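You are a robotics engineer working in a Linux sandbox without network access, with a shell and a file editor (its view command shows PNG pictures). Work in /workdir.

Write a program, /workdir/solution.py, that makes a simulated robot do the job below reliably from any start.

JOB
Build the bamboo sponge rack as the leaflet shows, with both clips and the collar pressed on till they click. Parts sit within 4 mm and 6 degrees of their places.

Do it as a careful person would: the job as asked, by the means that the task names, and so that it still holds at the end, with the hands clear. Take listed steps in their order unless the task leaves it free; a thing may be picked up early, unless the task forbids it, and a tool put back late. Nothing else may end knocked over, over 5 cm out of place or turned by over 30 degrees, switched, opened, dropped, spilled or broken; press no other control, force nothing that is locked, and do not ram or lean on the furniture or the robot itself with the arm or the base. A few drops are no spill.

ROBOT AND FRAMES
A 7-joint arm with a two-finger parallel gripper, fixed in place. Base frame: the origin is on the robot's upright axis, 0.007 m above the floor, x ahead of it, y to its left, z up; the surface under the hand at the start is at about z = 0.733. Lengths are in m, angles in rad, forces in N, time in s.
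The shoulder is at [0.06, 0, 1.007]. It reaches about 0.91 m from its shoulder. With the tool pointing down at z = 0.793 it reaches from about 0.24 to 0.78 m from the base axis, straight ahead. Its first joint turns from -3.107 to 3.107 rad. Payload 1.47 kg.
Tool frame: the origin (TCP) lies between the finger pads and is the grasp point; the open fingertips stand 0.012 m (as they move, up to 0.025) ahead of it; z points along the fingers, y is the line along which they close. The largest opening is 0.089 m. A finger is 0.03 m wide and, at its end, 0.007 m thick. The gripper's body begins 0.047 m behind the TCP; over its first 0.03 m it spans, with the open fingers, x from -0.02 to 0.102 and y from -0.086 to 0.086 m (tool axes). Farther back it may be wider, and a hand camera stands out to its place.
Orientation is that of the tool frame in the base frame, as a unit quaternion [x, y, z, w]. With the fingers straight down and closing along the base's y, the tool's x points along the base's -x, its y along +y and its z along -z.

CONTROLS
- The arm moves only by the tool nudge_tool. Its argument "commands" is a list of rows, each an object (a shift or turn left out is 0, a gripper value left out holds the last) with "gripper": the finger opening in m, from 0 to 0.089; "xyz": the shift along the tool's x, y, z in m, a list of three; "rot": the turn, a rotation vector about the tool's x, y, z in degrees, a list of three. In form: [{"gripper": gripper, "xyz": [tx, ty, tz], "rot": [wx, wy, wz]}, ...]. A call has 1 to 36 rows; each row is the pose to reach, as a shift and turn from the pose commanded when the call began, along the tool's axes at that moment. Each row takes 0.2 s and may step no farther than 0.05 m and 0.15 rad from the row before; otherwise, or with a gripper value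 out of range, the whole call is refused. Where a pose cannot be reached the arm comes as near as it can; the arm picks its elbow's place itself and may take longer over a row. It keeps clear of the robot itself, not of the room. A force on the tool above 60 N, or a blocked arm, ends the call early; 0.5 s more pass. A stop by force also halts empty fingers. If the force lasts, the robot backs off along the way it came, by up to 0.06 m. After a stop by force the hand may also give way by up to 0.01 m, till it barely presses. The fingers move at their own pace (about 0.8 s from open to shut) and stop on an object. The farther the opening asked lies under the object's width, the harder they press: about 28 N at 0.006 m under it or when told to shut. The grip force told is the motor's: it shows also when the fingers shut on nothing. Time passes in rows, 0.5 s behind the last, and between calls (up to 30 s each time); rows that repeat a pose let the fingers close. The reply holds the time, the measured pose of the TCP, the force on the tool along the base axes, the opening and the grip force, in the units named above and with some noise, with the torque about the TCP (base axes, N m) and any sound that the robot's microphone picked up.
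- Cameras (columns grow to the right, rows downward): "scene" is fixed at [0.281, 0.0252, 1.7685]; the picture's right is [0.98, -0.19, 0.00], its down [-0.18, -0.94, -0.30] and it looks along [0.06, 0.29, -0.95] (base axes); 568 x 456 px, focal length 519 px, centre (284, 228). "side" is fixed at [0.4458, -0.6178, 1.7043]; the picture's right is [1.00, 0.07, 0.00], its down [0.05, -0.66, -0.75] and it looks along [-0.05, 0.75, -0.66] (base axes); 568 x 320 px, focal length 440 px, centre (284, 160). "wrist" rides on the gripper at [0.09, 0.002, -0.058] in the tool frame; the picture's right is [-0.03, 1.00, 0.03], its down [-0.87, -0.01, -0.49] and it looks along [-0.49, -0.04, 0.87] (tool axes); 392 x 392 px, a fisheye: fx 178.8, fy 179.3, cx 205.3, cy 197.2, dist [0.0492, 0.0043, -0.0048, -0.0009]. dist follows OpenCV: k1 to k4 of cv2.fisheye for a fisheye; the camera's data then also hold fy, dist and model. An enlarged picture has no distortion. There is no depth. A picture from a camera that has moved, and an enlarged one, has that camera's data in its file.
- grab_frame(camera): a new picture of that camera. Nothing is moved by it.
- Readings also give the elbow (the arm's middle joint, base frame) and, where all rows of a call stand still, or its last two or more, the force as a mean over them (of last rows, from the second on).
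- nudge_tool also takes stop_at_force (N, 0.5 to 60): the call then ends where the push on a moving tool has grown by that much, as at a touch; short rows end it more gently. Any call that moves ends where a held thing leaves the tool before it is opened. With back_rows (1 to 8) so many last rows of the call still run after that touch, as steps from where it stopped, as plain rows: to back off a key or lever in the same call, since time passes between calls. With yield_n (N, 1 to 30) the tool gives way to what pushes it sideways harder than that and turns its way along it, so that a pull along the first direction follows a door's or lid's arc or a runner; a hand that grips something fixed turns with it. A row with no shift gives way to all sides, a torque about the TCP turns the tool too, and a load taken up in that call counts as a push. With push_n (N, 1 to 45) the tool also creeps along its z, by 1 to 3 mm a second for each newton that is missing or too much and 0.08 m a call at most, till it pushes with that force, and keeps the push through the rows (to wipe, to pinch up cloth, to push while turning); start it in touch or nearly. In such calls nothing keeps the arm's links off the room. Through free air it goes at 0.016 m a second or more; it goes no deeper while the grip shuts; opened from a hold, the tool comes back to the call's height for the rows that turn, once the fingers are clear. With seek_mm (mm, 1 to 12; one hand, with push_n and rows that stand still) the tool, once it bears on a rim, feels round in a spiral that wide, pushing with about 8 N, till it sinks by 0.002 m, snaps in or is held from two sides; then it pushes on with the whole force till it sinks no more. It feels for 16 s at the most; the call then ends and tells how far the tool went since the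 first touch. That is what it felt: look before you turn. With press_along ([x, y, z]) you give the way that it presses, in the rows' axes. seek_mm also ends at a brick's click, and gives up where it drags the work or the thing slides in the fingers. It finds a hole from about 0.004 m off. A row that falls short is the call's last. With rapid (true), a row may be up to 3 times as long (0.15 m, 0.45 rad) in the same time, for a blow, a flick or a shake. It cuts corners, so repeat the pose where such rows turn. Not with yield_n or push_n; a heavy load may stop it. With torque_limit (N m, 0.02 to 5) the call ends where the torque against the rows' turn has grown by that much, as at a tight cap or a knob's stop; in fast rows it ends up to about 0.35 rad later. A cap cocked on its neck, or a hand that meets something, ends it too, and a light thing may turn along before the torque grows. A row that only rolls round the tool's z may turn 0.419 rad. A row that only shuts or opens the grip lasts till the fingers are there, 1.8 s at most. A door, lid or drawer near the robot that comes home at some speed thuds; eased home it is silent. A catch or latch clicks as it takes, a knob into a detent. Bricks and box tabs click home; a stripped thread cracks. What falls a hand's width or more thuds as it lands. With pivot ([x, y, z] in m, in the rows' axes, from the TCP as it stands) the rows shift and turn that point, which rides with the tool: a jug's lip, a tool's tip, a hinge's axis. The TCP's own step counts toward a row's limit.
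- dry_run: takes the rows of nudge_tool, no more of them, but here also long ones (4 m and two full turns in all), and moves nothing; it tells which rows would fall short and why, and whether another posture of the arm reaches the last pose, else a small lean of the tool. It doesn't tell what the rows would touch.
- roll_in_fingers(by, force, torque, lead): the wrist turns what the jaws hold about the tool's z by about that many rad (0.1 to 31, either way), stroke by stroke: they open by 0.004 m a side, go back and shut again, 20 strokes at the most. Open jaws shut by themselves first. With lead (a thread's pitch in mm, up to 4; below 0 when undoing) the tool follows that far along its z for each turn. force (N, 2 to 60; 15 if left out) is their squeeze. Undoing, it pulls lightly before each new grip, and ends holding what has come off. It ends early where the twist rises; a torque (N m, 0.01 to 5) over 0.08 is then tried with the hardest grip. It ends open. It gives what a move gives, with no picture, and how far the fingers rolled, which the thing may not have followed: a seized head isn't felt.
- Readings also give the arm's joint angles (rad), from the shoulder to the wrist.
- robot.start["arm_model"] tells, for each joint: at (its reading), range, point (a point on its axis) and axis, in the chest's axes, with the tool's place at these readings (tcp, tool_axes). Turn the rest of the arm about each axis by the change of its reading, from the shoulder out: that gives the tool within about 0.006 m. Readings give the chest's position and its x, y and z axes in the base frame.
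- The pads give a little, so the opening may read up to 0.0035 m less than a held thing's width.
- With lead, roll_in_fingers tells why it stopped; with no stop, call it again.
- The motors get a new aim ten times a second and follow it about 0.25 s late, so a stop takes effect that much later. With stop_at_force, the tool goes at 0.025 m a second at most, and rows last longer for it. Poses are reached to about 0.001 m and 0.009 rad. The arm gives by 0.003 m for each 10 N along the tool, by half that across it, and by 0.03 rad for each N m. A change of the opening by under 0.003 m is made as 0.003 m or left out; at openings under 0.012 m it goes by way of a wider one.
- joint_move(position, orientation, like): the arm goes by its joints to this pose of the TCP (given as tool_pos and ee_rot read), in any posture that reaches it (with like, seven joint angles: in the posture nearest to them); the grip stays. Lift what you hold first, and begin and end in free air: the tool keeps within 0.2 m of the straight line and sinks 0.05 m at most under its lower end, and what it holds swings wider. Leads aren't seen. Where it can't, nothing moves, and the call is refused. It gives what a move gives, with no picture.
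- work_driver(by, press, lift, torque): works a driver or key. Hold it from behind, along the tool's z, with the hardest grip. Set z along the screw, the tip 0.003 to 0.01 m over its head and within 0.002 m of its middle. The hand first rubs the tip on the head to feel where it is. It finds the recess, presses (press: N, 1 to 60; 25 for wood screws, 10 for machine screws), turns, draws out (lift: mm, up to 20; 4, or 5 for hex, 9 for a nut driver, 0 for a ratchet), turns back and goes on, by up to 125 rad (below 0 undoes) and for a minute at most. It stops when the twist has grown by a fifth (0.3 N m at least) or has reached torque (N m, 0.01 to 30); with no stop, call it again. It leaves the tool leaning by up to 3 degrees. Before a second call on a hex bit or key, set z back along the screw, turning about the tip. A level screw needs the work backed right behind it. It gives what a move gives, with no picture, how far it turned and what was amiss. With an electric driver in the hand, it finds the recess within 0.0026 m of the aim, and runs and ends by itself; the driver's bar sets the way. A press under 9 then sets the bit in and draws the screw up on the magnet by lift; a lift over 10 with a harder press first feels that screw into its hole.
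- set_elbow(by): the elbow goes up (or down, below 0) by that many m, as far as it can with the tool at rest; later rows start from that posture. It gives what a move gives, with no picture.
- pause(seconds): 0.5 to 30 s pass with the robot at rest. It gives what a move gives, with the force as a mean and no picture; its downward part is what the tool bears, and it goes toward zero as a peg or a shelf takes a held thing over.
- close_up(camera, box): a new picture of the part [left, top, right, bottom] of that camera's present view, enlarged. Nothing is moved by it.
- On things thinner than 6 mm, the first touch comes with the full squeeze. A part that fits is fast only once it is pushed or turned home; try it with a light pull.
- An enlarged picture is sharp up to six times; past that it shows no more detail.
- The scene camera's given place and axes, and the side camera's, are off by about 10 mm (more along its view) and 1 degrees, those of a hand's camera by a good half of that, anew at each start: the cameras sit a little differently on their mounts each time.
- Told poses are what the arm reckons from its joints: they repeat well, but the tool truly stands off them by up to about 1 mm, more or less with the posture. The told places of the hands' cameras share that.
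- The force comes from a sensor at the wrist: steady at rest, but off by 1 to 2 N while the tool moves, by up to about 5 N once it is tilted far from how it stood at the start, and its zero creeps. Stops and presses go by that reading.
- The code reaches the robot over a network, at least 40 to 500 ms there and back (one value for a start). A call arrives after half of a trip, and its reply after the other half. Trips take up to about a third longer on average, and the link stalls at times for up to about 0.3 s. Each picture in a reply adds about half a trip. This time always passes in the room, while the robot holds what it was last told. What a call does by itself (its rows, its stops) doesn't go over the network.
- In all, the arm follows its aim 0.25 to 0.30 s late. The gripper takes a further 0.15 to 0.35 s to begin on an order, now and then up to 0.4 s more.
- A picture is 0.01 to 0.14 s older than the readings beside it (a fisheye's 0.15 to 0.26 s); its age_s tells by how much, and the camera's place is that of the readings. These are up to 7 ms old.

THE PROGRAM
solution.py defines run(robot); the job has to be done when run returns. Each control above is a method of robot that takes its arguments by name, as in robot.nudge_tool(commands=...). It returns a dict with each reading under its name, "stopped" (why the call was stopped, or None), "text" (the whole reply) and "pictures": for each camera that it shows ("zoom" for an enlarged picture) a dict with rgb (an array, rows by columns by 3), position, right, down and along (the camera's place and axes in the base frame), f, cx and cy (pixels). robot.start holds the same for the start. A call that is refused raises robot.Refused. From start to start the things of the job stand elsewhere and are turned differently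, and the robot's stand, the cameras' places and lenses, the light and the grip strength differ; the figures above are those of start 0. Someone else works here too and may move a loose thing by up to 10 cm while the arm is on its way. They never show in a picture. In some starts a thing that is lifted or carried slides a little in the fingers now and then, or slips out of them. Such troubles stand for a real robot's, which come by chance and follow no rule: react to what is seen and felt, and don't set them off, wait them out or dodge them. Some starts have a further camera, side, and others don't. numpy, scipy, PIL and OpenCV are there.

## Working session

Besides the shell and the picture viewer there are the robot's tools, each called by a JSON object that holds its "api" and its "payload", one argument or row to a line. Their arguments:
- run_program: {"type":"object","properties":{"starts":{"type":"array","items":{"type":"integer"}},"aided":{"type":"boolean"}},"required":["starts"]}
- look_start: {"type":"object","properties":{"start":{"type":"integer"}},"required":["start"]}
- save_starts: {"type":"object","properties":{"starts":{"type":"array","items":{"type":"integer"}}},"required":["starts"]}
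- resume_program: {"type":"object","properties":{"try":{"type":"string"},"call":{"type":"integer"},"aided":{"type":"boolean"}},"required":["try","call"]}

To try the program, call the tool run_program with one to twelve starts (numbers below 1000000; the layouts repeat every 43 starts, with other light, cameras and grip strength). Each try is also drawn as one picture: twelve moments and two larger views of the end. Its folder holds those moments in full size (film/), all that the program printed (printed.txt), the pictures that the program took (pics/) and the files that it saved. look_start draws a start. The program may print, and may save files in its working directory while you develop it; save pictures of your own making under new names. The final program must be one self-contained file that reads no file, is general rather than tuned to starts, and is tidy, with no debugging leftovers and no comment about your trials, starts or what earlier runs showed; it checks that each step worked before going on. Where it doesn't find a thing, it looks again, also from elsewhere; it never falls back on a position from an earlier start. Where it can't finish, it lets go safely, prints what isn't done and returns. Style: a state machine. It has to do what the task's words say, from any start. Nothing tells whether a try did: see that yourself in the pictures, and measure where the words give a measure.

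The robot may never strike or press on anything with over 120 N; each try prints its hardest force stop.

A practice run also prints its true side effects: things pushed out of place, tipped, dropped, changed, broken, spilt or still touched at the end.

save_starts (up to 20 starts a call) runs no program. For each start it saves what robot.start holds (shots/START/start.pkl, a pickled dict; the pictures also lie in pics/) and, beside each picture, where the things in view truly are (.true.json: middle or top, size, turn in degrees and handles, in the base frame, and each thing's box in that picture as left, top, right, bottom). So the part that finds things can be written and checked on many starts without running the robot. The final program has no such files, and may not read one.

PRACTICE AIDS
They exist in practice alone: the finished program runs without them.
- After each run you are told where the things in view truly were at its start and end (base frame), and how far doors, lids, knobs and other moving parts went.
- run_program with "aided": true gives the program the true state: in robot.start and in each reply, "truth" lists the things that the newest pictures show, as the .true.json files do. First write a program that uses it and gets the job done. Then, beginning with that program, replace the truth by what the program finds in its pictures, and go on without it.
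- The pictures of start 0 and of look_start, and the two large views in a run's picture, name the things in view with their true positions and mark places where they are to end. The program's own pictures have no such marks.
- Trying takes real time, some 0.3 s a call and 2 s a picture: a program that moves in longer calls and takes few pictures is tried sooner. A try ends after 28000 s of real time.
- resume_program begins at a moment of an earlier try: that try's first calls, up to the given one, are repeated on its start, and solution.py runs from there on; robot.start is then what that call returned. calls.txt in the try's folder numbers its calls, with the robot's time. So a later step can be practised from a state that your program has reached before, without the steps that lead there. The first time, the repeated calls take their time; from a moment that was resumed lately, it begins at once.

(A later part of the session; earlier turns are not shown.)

```bash
cd /workdir && sed 's/  */ /g' runs/017*/log.txt | grep -v "^ view" | cut -c1-160 | awk '/== SURVEY/{s=1} /== CHOOSE/{s=0} !(s && /^ t /)' | head -150
```

```text
== INSERT real 2 sim 413.8
 hold sure [0.62] n 87 change [-0.9 -0.3 0.5][ 0.1 0.2 -0.1]
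 locate sure 0.48 n 288 off [0.1 1.2 0.2][-0.3 -0. 0.3] part-seat [-1. 0.1 31.8][ 0.5 -0.3 0. ]
 t 417.1 at [-122.2 58. 179.8] F [-0.3 -0.2 -0.8] w 45.2 
 hold sure [0.66] n 86 change [-0.3 -0.3 0.1][ 0.1 0.3 -0.1]
 locate sure 0.47 n 513 off [0. 1.3 0.2][-0.3 -0.1 0.3] part-seat [-0.1 1.2 12. ][ 0. -0.1 0.1]
 t 419.1 at [-122.3 57.3 177.9] F [-0.4 -0.1 -0.7] w 45.2 
 t 421.9 at [-122.8 57.9 169.2] F [-1.3 -1.3 4.1] w 45.2 
 hold sure [0.65] n 86 change [ 0. 0.1 -0.1][-0. 0.4 -0.1]
 locate sure 0.47 n 703 off [-0. 1.3 0.1][-0.2 -0.1 0.3] part-seat [-0. 0.9 1.7][ 0.1 -0.5 0.1]
 t 424.1 at [-122.6 58. 169.1] F [-2. -1.6 9.4] w 45.2 
 t 425.8 at [-123.1 57.7 169. ] F [-0.8 -1. 12.3] w 45.2 
 t 427.6 at [-122.8 57.7 168.8] F [-1.4 -1.5 17.3] w 45.2 
 t 429.3 at [-122. 57.3 168. ] F [-0.8 -1.4 20.7] w 45.2 ['heard: snap']
 t 431.3 at [-121.9 57.8 168.1] F [-0.7 -1.1 4.2] w 45.2 
== RELEASE real 33 sim 431.3
 t 432.7 at [-121.9 57.7 168.1] F [-0.9 -0.6 -0.1] w 45.2 
 t 434.6 at [-121.9 57.7 168.1] F [-0.3 0. -0.4] w 60.8 
 t 437.0 at [-121.9 58.2 223.4] F [-0.4 -0.1 -0.6] w 60.8 
== CHECK real 38 sim 437.0
 locate sure 0.50 n 675 off [0. 1.3 0.2][-0.3 -0.1 0.3] part-seat [ 0.6 -0.1 0.9][ 0.2 -0.8 0.2]
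 sits True sure 0.82
== CHOOSE real 39 sim 437.0
 PLAN rail clip seat 8 cost 1.5 from [ 92.2 124.5 7.2] to [ 40.8 56.8 148.6] w 45 open 61/61 lean [15. 15.1] tcp [-4.8 0. 20.5]
== APPROACH real 39 sim 437.0
 t 439.1 at [-121.9 58.2 223.3] F [-0.5 -0.2 -0.7] w 60.8 
 t 444.0 at [ 97.1 123.4 203.6] F [ 0.2 -0.3 -0.4] w 60.8 
 t 445.2 at [ 97. 123.6 82.2] F [ 0. 0.4 -0.6] w 60.8 
 t 446.4 at [ 97. 123.9 82.8] F [ 0.1 -0.1 -0.4] w 60.8 
 recheck brush holder sure 0.68 n 184 moved [ 0.1 -0.1 -0.7][-0.1 0.3 -0. ]
 recheck scourer holder sure 0.77 n 177 moved [ 0.3 0.5 -1.1][0.2 0.1 0. ]
 recheck rail clip sure 0.81 n 103 moved [ 0.3 -0.6 0.4][0.1 0.2 0.3]
== GRASP real 45 sim 446.4
 t 448.9 at [ 97.1 123.3 72.5] F [ 0. -0.2 -0.8] w 60.8 
 t 452.6 at [ 97.2 123.3 37. ] F [0.1 0. 0. ] w 60.8 STOP stopped in row 15: touch 
 t 453.9 at [ 97.1 123.3 37.1] F [-0.1 -0.1 0.4] w 60.8 
 t 455.3 at [ 97. 123.1 38.1] F [-0.1 -0.4 -0.5] w 60.8 
 TROUBLE
== RECOVER real 52 sim 455.3
 t 457.8 at [ 97.2 123.3 68.2] F [ 0.1 -0.1 -0.9] w 60.8 
== SURVEY real 53 sim 457.8
 recheck brush holder sure 0.75 n 439 moved [-0.3 0.1 0.6][ 0.2 -0.4 0. ]
 recheck scourer holder sure 0.78 n 315 moved [-0.6 -0.5 1.1][-0.2 -0. -0. ]
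 recheck brush collar sure 0.75 n 373 moved [-0.1 0. -0.2][-0. -0. -0.]
 recheck rail clip sure 0.67 n 360 moved [-0.5 0.6 -0.5][-0.1 -0.2 -0.2]
 verify end panel sure 0.59 n 511 off [-0.3 0.2 0.3][-0.3 0.4 0.1]
 verify end panel sure 0.66 n 415 off [ 0.1 0.1 -0.1][-0.5 0.1 -0.1]
 verify slat sure 0.70 n 427 off [-0.5 -0.1 -0.3][-0.4 0.3 -0. ]
 verify slat sure 0.72 n 482 off [-0.4 0.2 -0.4][ 0.1 0.3 -0. ]
 verify slat sure 0.75 n 473 off [-0.4 0.4 -0.4][ 0.1 0.3 -0.1]
 verify slat sure 0.76 n 455 off [-0.1 -0.2 -0.2][-0.1 0.2 -0.2]
 verify cloth rail sure 0.66 n 319 off [-1. 1.2 -4.4][-0. -0.5 -0.1]
 verify rail clip sure 0.62 n 223 off [-0.7 0.6 -0.1][0.4 0.2 0.3]
 holder [309.2 126. 46. ]T0; holder [345.7 33.4 20.8]T0; collar [321.8 -84.4 9.7]T0; l clip [ 92. 124.5 7.2]T0; h rail [-42.2 58. 129.7]T1
== CHOOSE real 72 sim 481.5
 PLAN cloth rail seat 6 cost 0.1 from [-42.2 58. 129.7] to [-41.2 56.8 133.2] w 12 open 28/28 lean [0. 0.5] tcp [ 0.2 -0. 17.9]
== APPROACH real 72 sim 481.5
 t 487.6 at [269.7 -22.9 268.8] F [-0.2 -0.1 -0.5] w 27.6 
 t 491.3 at [-42.2 58.5 204.7] F [-0.1 -0.2 -0.4] w 27.6 
 t 492.3 at [-42.2 58.1 202.4] F [-0.3 -0.3 -0.4] w 27.6 
 t 493.5 at [-42.2 58.2 202.7] F [-0.4 -0.2 -0.5] w 27.6 
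 recheck brush holder sure 0.84 n 222 moved [ 0.7 0.4 -0.8][0.3 0.1 0. ]
 recheck scourer holder sure 0.78 n 178 moved [ 0.6 0.5 -1.1][0.1 0.1 0. ]
 recheck cloth rail sure 0.63 n 143 moved [-0.3 -0.2 0.5][-0. 0.3 0.1]
 locate sure 0.53 n 410 off [ 0.3 1. -0.3][-0.3 -0.2 -0.1] part-seat [-1.6 -0.1 -1.5][0. 0.1 0. ]
 sits True sure 0.62
== CHECK real 80 sim 493.5
 locate sure 0.52 n 824 off [ 0.2 1. -0.3][-0.3 -0.2 -0.1] part-seat [-1.6 -0.1 -0.6][0. 0.4 0. ]
 sits True sure 0.61
== CHOOSE real 81 sim 493.5
 PLAN rail clip seat 8 cost 2.4 from [ 92. 124.5 7.2] to [ 40.8 56.8 148.6] w 45 open 61/61 lean [15. 15.1] tcp [-4.8 -0. 20.5]
== APPROACH real 81 sim 493.5
 t 496.5 at [-42.3 58.4 205. ] F [-0.3 -0.2 -0.5] w 27.6 
 t 498.6 at [-42.2 58.3 204.7] F [-0.3 -0.2 -0.6] w 60.8 
 t 500.0 at [ 96.2 123.5 204.1] F [-0.3 -0.3 -0.8] w 60.8 
 t 501.3 at [ 96.9 123.8 83.4] F [ 0.1 -0.2 -0.4] w 60.8 
 t 502.5 at [ 96.8 123.8 83. ] F [-0.2 -0.3 -0.6] w 60.8 
 recheck brush holder sure 0.71 n 147 moved [-0.3 -0.3 0.1][-0.3 0.3 0. ]
 recheck scourer holder sure 0.78 n 178 moved [ 0. -0. -0.][ 0. -0. -0.]
 recheck rail clip sure 0.86 n 103 moved [1.3 0.1 0.5][0.1 0.1 0.4]
== GRASP real 85 sim 502.5
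 t 504.6 at [ 97.6 123.6 72.5] F [ 0.1 -0.2 -0.6] w 60.8 
 t 508.7 at [ 98. 124. 28.8] F [ 1.9 1. -0.5] w 60.3 
 t 510.9 at [ 98. 123.9 28.7] F [ 0. -0.9 0.7] w 45.2 
 t 513.5 at [ 97.9 123.5 58.3] F [-0.2 -0.4 -0.9] w 45.2 
== CARRY real 96 sim 513.5
 t 514.9 at [ 98. 123.9 188. ] F [ 0. -0.1 -0.8] w 45.2 
 t 516.4 at [ 45.3 56.7 201.9] F [ 0.1 -0.3 -0.5] w 45.2 
== INSERT real 100 sim 516.4
 t 517.6 at [ 45.3 56.7 201.9] F [ 0.1 -0.1 -0.8] w 45.2 
 hold sure [0.63] n 93 change [-1. 0.5 1. ][ 0.1 0.6 -0.2]
 locate sure 0.51 n 252 off [0.9 0.8 0.2][-0.3 0.1 0.1] part-seat [-1.9 -0.6 32. ][ 0.6 -0.7 -0.2]
 t 520.1 at [ 47.6 58.1 181.9] F [-0.3 -0.5 -0.6] w 45.2 
 hold sure [0.64] n 87 change [-0. 0.2 -0.1][ 0.1 0.5 -0. ]
 locate sure 0.50 n 440 off [ 0.6 0.8 -0.2][-0.2 0. 0.1] part-seat [ 0.4 0.5 12.1][ 0.1 -0.6 -0.1]
 t 522.0 at [ 47.8 58.1 179.8] F [ 0.1 -0.3 -0.7] w 45.2 
 t 524.6 at [ 47.9 58.9 171.9] F [-1.1 -1.2 0.2] w 45.2 STOP stopped in row 9: touch 
 t 525.8 at [ 48. 59. 172.] F [-1. -0.9 -0.1] w 45.2 
 hold sure [0.67] n 87 change [-0. 0. -0.1][0.1 0.2 0. ]
 locate sure 0.45 n 587 off [1. 0.8 0.2][-0.2 0.1 0. ] part-seat [0.4 1.1 2.3][ 0. -0.4 -0. ]
 t 528.0 at [ 48.4 58.3 171.8] F [-1.5 -1.4 4. ] w 45.2 
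 t 529.8 at [ 48.6 58.5 171.7] F [-2.3 -2.2 9.7] w 45.2 
 t 531.6 at [ 48.8 57.5 171.5] F [-1.4 -1.7 13.5] w 45.2 
 t 533.3 at [ 49.2 57.3 171.3] F [-1.2 -1.1 18.6] w 45.2 
 t 535.2 at [ 49.1 57. 170.7] F [-0.9 0.4 21.1] w 45.2 ['heard: snap']
 t 537.4 at [ 48. 58.3 171.1] F [-0.7 -1.7 -2.4] w 45.2 
== RELEASE real 137 sim 537.4
 t 538.7 at [ 47.7 58.3 171.1] F [-1.3 -0.8 -1.2] w 45.2 
 t 540.6 at [ 47.8 58.3 171.1] F [-0.2 -0.3 -0.8] w 61.6 ['heard: pop']
 t 543.0 at [ 47.7 58.6 225.7] F [-0.2 -0.4 -0.5] w 61.6 
== CHECK real 143 sim 543.0
 locate sure 0.47 n 631 off [1.7 0.7 0.9][-0.1 0.2 -0. ] part-seat [-0.5 -0.2 1.7][ 0. -1.7 0.4]
 sits True sure 0.75
== CHOOSE real 144 sim 543.0
 PLAN scourer holder seat 9 cost 0.1 from [346.3 34. 19.6] to [108.5 -41.5 33.8] w 48 open 64/64 lean [0.3 0.1] tcp [-0. 0. 18.6]
== APPROACH real 144 sim 543.0
 t 545.3 at [ 47.6 58.5 225.5] F [-0.3 -0.4 -0.5] w 64.5 
 t 549.7 at [346.1 33.4 199.9] F [-0.4 -0.3 -0.4] w 64.5 
 t 551.0 at [346. 33.9 92.8] F [-0.6 -0.4 -0.9] w 64.5 
 t 552.2 at [346. 34.1 93. ] F [-0.4 -0.3 -0.6] w 64.5 
 recheck brush holder sure 0.55 n 303 moved [ 0.4 0.1 -0.4][ 0.3 -0.1 -0. ]
 follow scourer holder sure 0.00 n 173 at [343. 36.3 24.7] up [-0.1 0. 1. ] real 151
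 recheck scourer holder sure 0.00 n 173 moved [-3.2 2.4 5. ][-6.8 -0.4 -0. ]
 TROUBLE
```

```bash
cd /workdir && wc -l src/*.py && cat build.sh && cat src/k_job.py
```

```text
  240 src/a_head.py
  250 src/b_parts.py
  155 src/c_fit.py
   67 src/d_kin.py
  211 src/e_arm.py
  122 src/f_find.py
  255 src/g_world.py
   98 src/h_move.py
  179 src/i_grasp.py
   57 src/j_gauge.py
  343 src/k_job.py
 1977 total
#!/bin/bash
cd /workdir; cat src/*.py > solution.py
if [ "$1" = dev ]; then cat $2 >> solution.py; fi
python3 -m py_compile solution.py
# ---------------------------------------------------------------------------------------- the job

class State(enum.Enum):
    """Each state is run by the method of Job that has its name, which returns the next state."""
    ORIENT = "find the base and calibrate the cameras on it"
    SURVEY = "find the loose parts"
    CHOOSE = "plan the next move"
    APPROACH = "go over the part and look at it"
    GRASP = "take the part and lift it"
    CARRY = "bring it over its goal"
    INSERT = "line it up with its seat and let it in"
    SET_DOWN = "stand it on a free spot"
    RELEASE = "let go and draw back"
    CHECK = "see that the part sits in its seat"
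    PRESS = "press it till it clicks"
    INSPECT = "look over the finished rack"
    RECOVER = "get clear after a step that failed"
    GIVE_UP = "let go safely"
    FINISH = "take the hand away and report"
    DONE = "return"


MOST_MOVES, MOST_TROUBLES = 70, 25
FEELERS = [(0, 0), (0, 0), (1.2, 1.2), (-1.2, -1.2), (1.2, -1.2), (-1.2, 1.2)]      # offsets in mm, try by try

# A survey's rounds: the wrist camera's stations (x, y in the rack's millimetres) and its yaws there.
ROUNDS = [([(-310, 10), (0, 10), (290, 10)], (90, 60, 120, 0, 180, 30, 150)),
          ([(300, 0), (0, 0), (-300, 0)], (170, 140, 200, 10, 60)),
          ([(-420, 100), (-330, -140), (0, -120), (0, 120), (330, -140), (400, 100)], (10, 40, -20, 90, 170))]


class Job:
    """The state machine."""

    def __init__(self, robot):
        self.arm = Arm(robot)
        camera = camera_pose(self.arm.frames["scene"])
        self.middle = camera[:3, 3] + camera[:3, 2] * (ROUGH_BOARD - camera[2, 3]) / camera[2, 2]
        self.adopt(World(pose(self.middle), USUAL_SCALE))
        self.plan = self.origin = None          # the move at hand, and where its part was taken from
        self.early, self.seat_views = [], []    # parts to move before the rack hems them in; views of the seat
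        self.oriented = self.stale = False      # stale: something may have moved since the last survey
        self.moves = self.troubles = self.tries = 0

    def adopt(self, world):
        self.world, self.mover, self.planner = world, Mover(self.arm, world), Planner(self.arm, world)

    def run(self):
        state = State.ORIENT
        while state is not State.DONE:
            state = self.step(state)

    def step(self, state):
        try:
            return getattr(self, state.name.lower())()
        except (Trouble, self.arm.robot.Refused) as trouble:
            print(f"Could not {state.value}: {trouble}.")
            self.troubles += 1
            ending = {State.GIVE_UP: State.FINISH, State.FINISH: State.DONE}
            return ending.get(state, State.RECOVER if self.troubles < MOST_TROUBLES else State.GIVE_UP)

    # Looking

    def overview(self, camera, low, high, tiles):
        """Wide views of a part of the table, with their cameras corrected on the base and the board."""
        views = self.arm.look(camera, [self.world.spot(*corner) for corner in itertools.product(*zip(low, high))],
                              0.03, tiles)
        for view in views:
            self.world.register(view)
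        return views

    def look_around(self, area, stations, yaws):
        """The scene camera's view of an area, and the wrist camera's from some stations."""
        self.mover.stand_aside()
        views = self.overview("scene", area.low, area.high, tiles=2 if area is RACK_AREA else 3)
        for station in np.array(stations):
            if self.mover.view(self.world.spot(*station), 0.36, yaws):
                views += self.overview("wrist", station - 200, station + 200, tiles=2)
        return views

    def hand_view(self, *poses):
        """A wrist view of the part at hand in some poses, and of what is around."""
        kind = self.plan.part.kind
        points = np.concatenate([carry(frame, kind.shape.corners) for frame in poses])
        views = self.arm.look("wrist", points, 0.03, tiles=2 if kind.shape.radius > 0.07 else 1)
        if not views:
            raise Trouble(f"the {kind.name} is out of the wrist camera's sight")
        return views

    def holding(self):
        return self.mover.held is not None and abs(self.arm.opening - self.plan.width + MM) < 4 * MM

    def see_hold(self, views):
        """Measures how the part sits in the fingers; they leave it free only to slide and swing between them."""
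        part, tool = self.plan.part, views[0].tool
        if not self.holding():
            raise Trouble(f"the {part.kind.name} has left the fingers")
        finds = []
        for slide, swing in ((1.2 * MM, 0.02), (5 * MM, 0.1), (10 * MM, 0.3)):
            finds.append(self.world.refit(part, tool @ self.mover.hold, views,
                                          [slide, 0.5 * MM, slide, 0.006, swing, 0.006], shifts=tool[:3, :3],
                                          turns=tool[:3, :3], pivot=tool[:3, 3], tries=int(20 * slide / MM)))
            if finds[-1].sure > 0.6:
                break
        best = max(finds[0]._replace(sure=1.1 * finds[0].sure), *finds, key=SURENESS)
        if best.sure < 0.25:
            raise Trouble(f"the {part.kind.name} is not to be made out in the fingers")
        part.pose = part.kind.nearest(best.pose, tool @ self.mover.hold)
        self.mover.hold = inverse(tool) @ part.pose

    def see_seat(self, views):
        """The pose that the part is to have in its seat, as these and the last few views show the rack."""
        part, seat = self.plan.part, self.plan.seat
        for view in views:
            view.blind = Solid.union([view.blind, part.solid])
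        self.seat_views = self.seat_views[:1] + self.seat_views[1:][-1:] + views
        found = self.world.locate(seat, self.seat_views, part)
        if found.sure < 0.25:
            raise Trouble(f"the seat of the {part.kind.name} is not to be made out")
        return part.kind.nearest(found.pose, part.pose)

    def line_up(self):
        """The tool's pose that would put the held part in its seat, from one picture of the two."""
        views = self.hand_view(self.arm.aim @ self.mover.hold, self.plan.goal)
        self.see_hold(views)
        return self.see_seat(views) @ inverse(self.mover.hold)

    def sits(self, views):
        """Tells whether the views show the part in its seat, or ready to be pressed into it."""
        part = self.plan.part
        find = self.world.refit(part, part.pose, views, [1.5 * MM] * 3 + [0.02] * 3, tries=60)
        part.pose = find.pose
        return find.sure > 0.3 and part.is_in(self.see_seat(views))

    def watch_tall_parts(self):
        """Notes if a part that stands in a carried one's way has been moved."""
        world = self.world
        tall = [part for part in world.loose(but=[self.plan.part]) if part.solid.corners()[:, 2].max() > world.level + 0.03]
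        if tall:
            points = np.concatenate([part.solid.corners() for part in tall])
            views = self.arm.look("scene", points) + self.arm.look("wrist", points)
            for part in tall if views else ():
                world.recheck(part, views)
                self.stale |= part.pose is None

    # States

    def orient(self):
        arm = self.arm
        self.mover.stand_aside()
        view, found = sight_base(arm, self.middle)
        rise = (self.middle[2] - found[2, 3]) * along_sight(view, found)[:, 2]
        self.adopt(World(levelled(shifted(found, rise)), USUAL_SCALE))
        rack, scale, error, misfit = calibrate(gauge_base(arm, self.mover), gauge_fingers(arm))
        if misfit > 3:
            raise Trouble("the views of the base do not agree")
        self.adopt(World(rack, scale))
        self.mover.stand_aside()
        arm.errors = {"wrist": error, "scene": scene_error(self.world, view, found)}
        behind = [self.world.spot(x, y, z) for x in (-340, 340) for y, z in ((150, 0), (460, 270))]
        self.world.find_leaflet(arm.look("scene", behind, 0, tiles=2))
        self.oriented = True
        return State.SURVEY

    def survey(self):
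        world = self.world
        for effort, (stations, yaws) in enumerate(ROUNDS):
            area = WIDE_AREA if effort == 2 else WORK_AREA
            views = self.look_around(area, stations, yaws)
            if not effort:
                world.refresh(views)
            for kind in world.kinds.values():
                world.search(kind, views, area, thorough=effort > 0)
            for kind in world.kinds.values() if self.moves or effort else ():
                world.search(kind, views, RACK_AREA)
            if len(world.known()) == len(world.parts):
                break
        self.early, self.stale = self.planner.hemmed_in(), False
        return State.CHOOSE

    def choose(self):
        seats = self.world.open_seats()
        self.plan, self.seat_views, self.tries = None, [], 0
        self.moves += 1
        if self.moves > MOST_MOVES:
            return State.GIVE_UP
        if not seats:
            return State.INSPECT
        if self.stale:
            return State.SURVEY
        while self.early and not self.plan:
            self.plan = self.planner.to_aside(self.early.pop())
        self.plan = self.plan or self.planner.next_move(seats[0])
        if not self.plan:
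            self.troubles += MOST_TROUBLES // 4
            raise Trouble(f"no {seats[0].kind.name} is to be had")
        return State.APPROACH

    def approach(self):
        plan, part = self.plan, self.plan.part
        expected = part.pose
        tool = expected @ inverse(plan.hold)
        self.mover.travel(shifted(tool, HOVER * way_out(tool)), opening=plan.opening)
        self.watch_tall_parts()
        views = self.hand_view(expected)
        self.world.recheck(part, views)
        if part.pose is None:
            raise Trouble(f"the {part.kind.name} is no longer there")
        if plan.seat and distance(part.pose, plan.goal) < 0.01 and self.sits(views):
            return State.CHECK
        self.origin = part.pose = part.kind.nearest(part.pose, expected)
        return State.GRASP if within(part.pose, expected, 4 * MM, 6) else State.CHOOSE

    def grasp(self):
        arm, plan, part = self.arm, self.plan, self.plan.part
        tool = part.pose @ inverse(plan.hold)
        arm.move(shifted(tool, 0.8 * HOVER * way_out(tool)))
        if not arm.glide(tool, 2 * CREEP, touch=6):
            arm.move(shifted(arm.aim, MM * Z))
            if distance(arm.aim, tool) > 4 * MM:
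                raise Trouble(f"the fingers met something at the {part.kind.name}")
        arm.grip(plan.width - 0.01)
        self.mover.held, self.mover.hold = part, inverse(arm.aim) @ part.pose
        if not self.holding():
            raise Trouble(f"the fingers missed the {part.kind.name}")
        if not arm.glide(shifted(arm.aim, 0.03 * Z), 3 * CREEP, touch=15):
            raise Trouble(f"the {part.kind.name} did not come up")
        return State.CARRY

    def carry(self):
        goal = shifted(self.plan.goal, (self.plan.part.kind.entry + 0.025) * Z)
        self.mover.travel(goal @ inverse(self.mover.hold))
        return State.INSERT if self.plan.seat else State.SET_DOWN

    def insert(self):
        arm, part = self.arm, self.plan.part
        over = (part.kind.entry + 4 * MM) * Z
        goal = self.line_up()
        for _ in range(3):
            arm.glide(shifted(goal, over), 3 * CREEP, touch=6)
            goal = self.line_up()
            if within(arm.tool, shifted(goal, over), 1.5 * MM, 1):
                break
        goal = shifted(goal, self.world.rack[:3, :2] @ FEELERS[self.tries] * MM)
        arm.move(shifted(goal, over - 2 * MM * Z), CREEP)
        arm.clicked = False
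        arm.glide(shifted(goal, -2 * MM * Z), CREEP, touch=6)
        goal = self.line_up()
        if part.is_in(goal @ self.mover.hold):
            if part.kind.clicks and lean_of(goal) < np.radians(20):
                arm.press(arm.tool[2, 3] - goal[2, 3] + 2.5 * MM)
            part.clicked = arm.clicked
            return State.RELEASE
        self.tries += 1
        arm.move(shifted(arm.aim, over), 3 * CREEP)
        if self.tries == len(FEELERS):
            raise Trouble(f"the {part.kind.name} does not go in")
        return State.INSERT

    def set_down(self):
        arm, part = self.arm, self.plan.part
        self.see_hold(self.hand_view(arm.aim @ self.mover.hold))
        goal = part.kind.nearest(self.plan.goal, part.pose) @ inverse(self.mover.hold)
        if arm.glide(shifted(goal, 0.006 * Z), 3 * CREEP, touch=5):
            arm.glide(shifted(goal, -0.02 * Z), CREEP / 2, touch=2.5)
        return State.RELEASE

    def release(self):
        arm, part = self.arm, self.plan.part
        part.pose = arm.tool @ self.mover.hold
        if distance(arm.aim, arm.tool) > MM:
            arm.move(arm.tool)
        arm.grip(self.plan.release)
        self.mover.held = None
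        arm.move(shifted(arm.aim, HOVER * way_out(arm.aim)), 0.01)
        return State.CHECK if self.plan.seat else State.CHOOSE

    def check(self):
        part = self.plan.part
        if not self.sits(self.hand_view(part.pose)):
            raise Trouble(f"the {part.kind.name} is not in its seat")
        if part.kind.clicks and not part.clicked and part.presses < 2:
            return State.PRESS
        self.world.fill(self.plan.seat, part)
        return State.CHOOSE

    def press(self):
        arm, part = self.arm, self.plan.part
        hover = arm.aim
        arm.grip(part.kind.press_opening * self.world.scale)
        top = part.pose[:3, 3] + (part.kind.shape.corners[:, 2].max() + fingertip(arm.opening)) * Z
        tool = pose(top, turned(hover, turn_onto(hover[:3, 2], -Z))[:3, :3])
        arm.move(shifted(tool, 0.02 * Z))
        arm.clicked = False
        arm.glide(shifted(tool, -3 * MM * Z), CREEP, touch=6)
        arm.press(part.kind.entry)
        part.clicked, part.presses = arm.clicked, part.presses + 1
        arm.move(shifted(tool, 0.02 * Z), 0.01)
        arm.move(hover)
        arm.grip(self.plan.release)
        return State.CHECK

    def inspect(self):
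        self.world.refresh(self.look_around(RACK_AREA, [(-60, 0), (70, 0)], ROUNDS[0][1]))
        return State.SURVEY if self.world.open_seats() else State.FINISH

    def recover(self):
        """A part that is still held goes back to where it was taken from, or else straight down."""
        plan, self.stale = self.plan, True
        if plan:
            plan.part.failures += 1
        if self.holding() and plan.goal is not self.origin:
            self.plan = plan._replace(goal=self.origin, seat=None, release=plan.opening)
            self.arm.glide(shifted(self.arm.aim, 0.02 * Z), 3 * CREEP, touch=15)
            return State.CARRY
        self.let_go()
        return State.SURVEY if self.oriented else State.ORIENT

    def let_go(self):
        arm, part = self.arm, self.mover.held
        if part:
            self.mover.held = None
            if arm.opening > max(self.plan.width - 0.007, 0.003):
                arm.glide(shifted(arm.aim, -0.3 * Z), 2 * CREEP, touch=4)
            arm.grip(max(self.plan.opening, arm.opening + PLAYS[-1]))
        arm.glide(shifted(arm.aim, 0.03 * way_out(arm.aim)), 3 * CREEP, touch=15)

    def give_up(self):
        self.let_go()
        return State.FINISH

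    def finish(self):
        for seat in self.world.seats:
            if seat.part is None:
                print(f"Not done: a {seat.kind.name} is not in its place.")
            elif seat.kind.clicks and not seat.part.clicked:
                print(f"Not sure: a {seat.kind.name} is in its place, but was not heard to click.")
        self.mover.stand_aside()
        return State.DONE


def run(robot):
    Job(robot).run()
```

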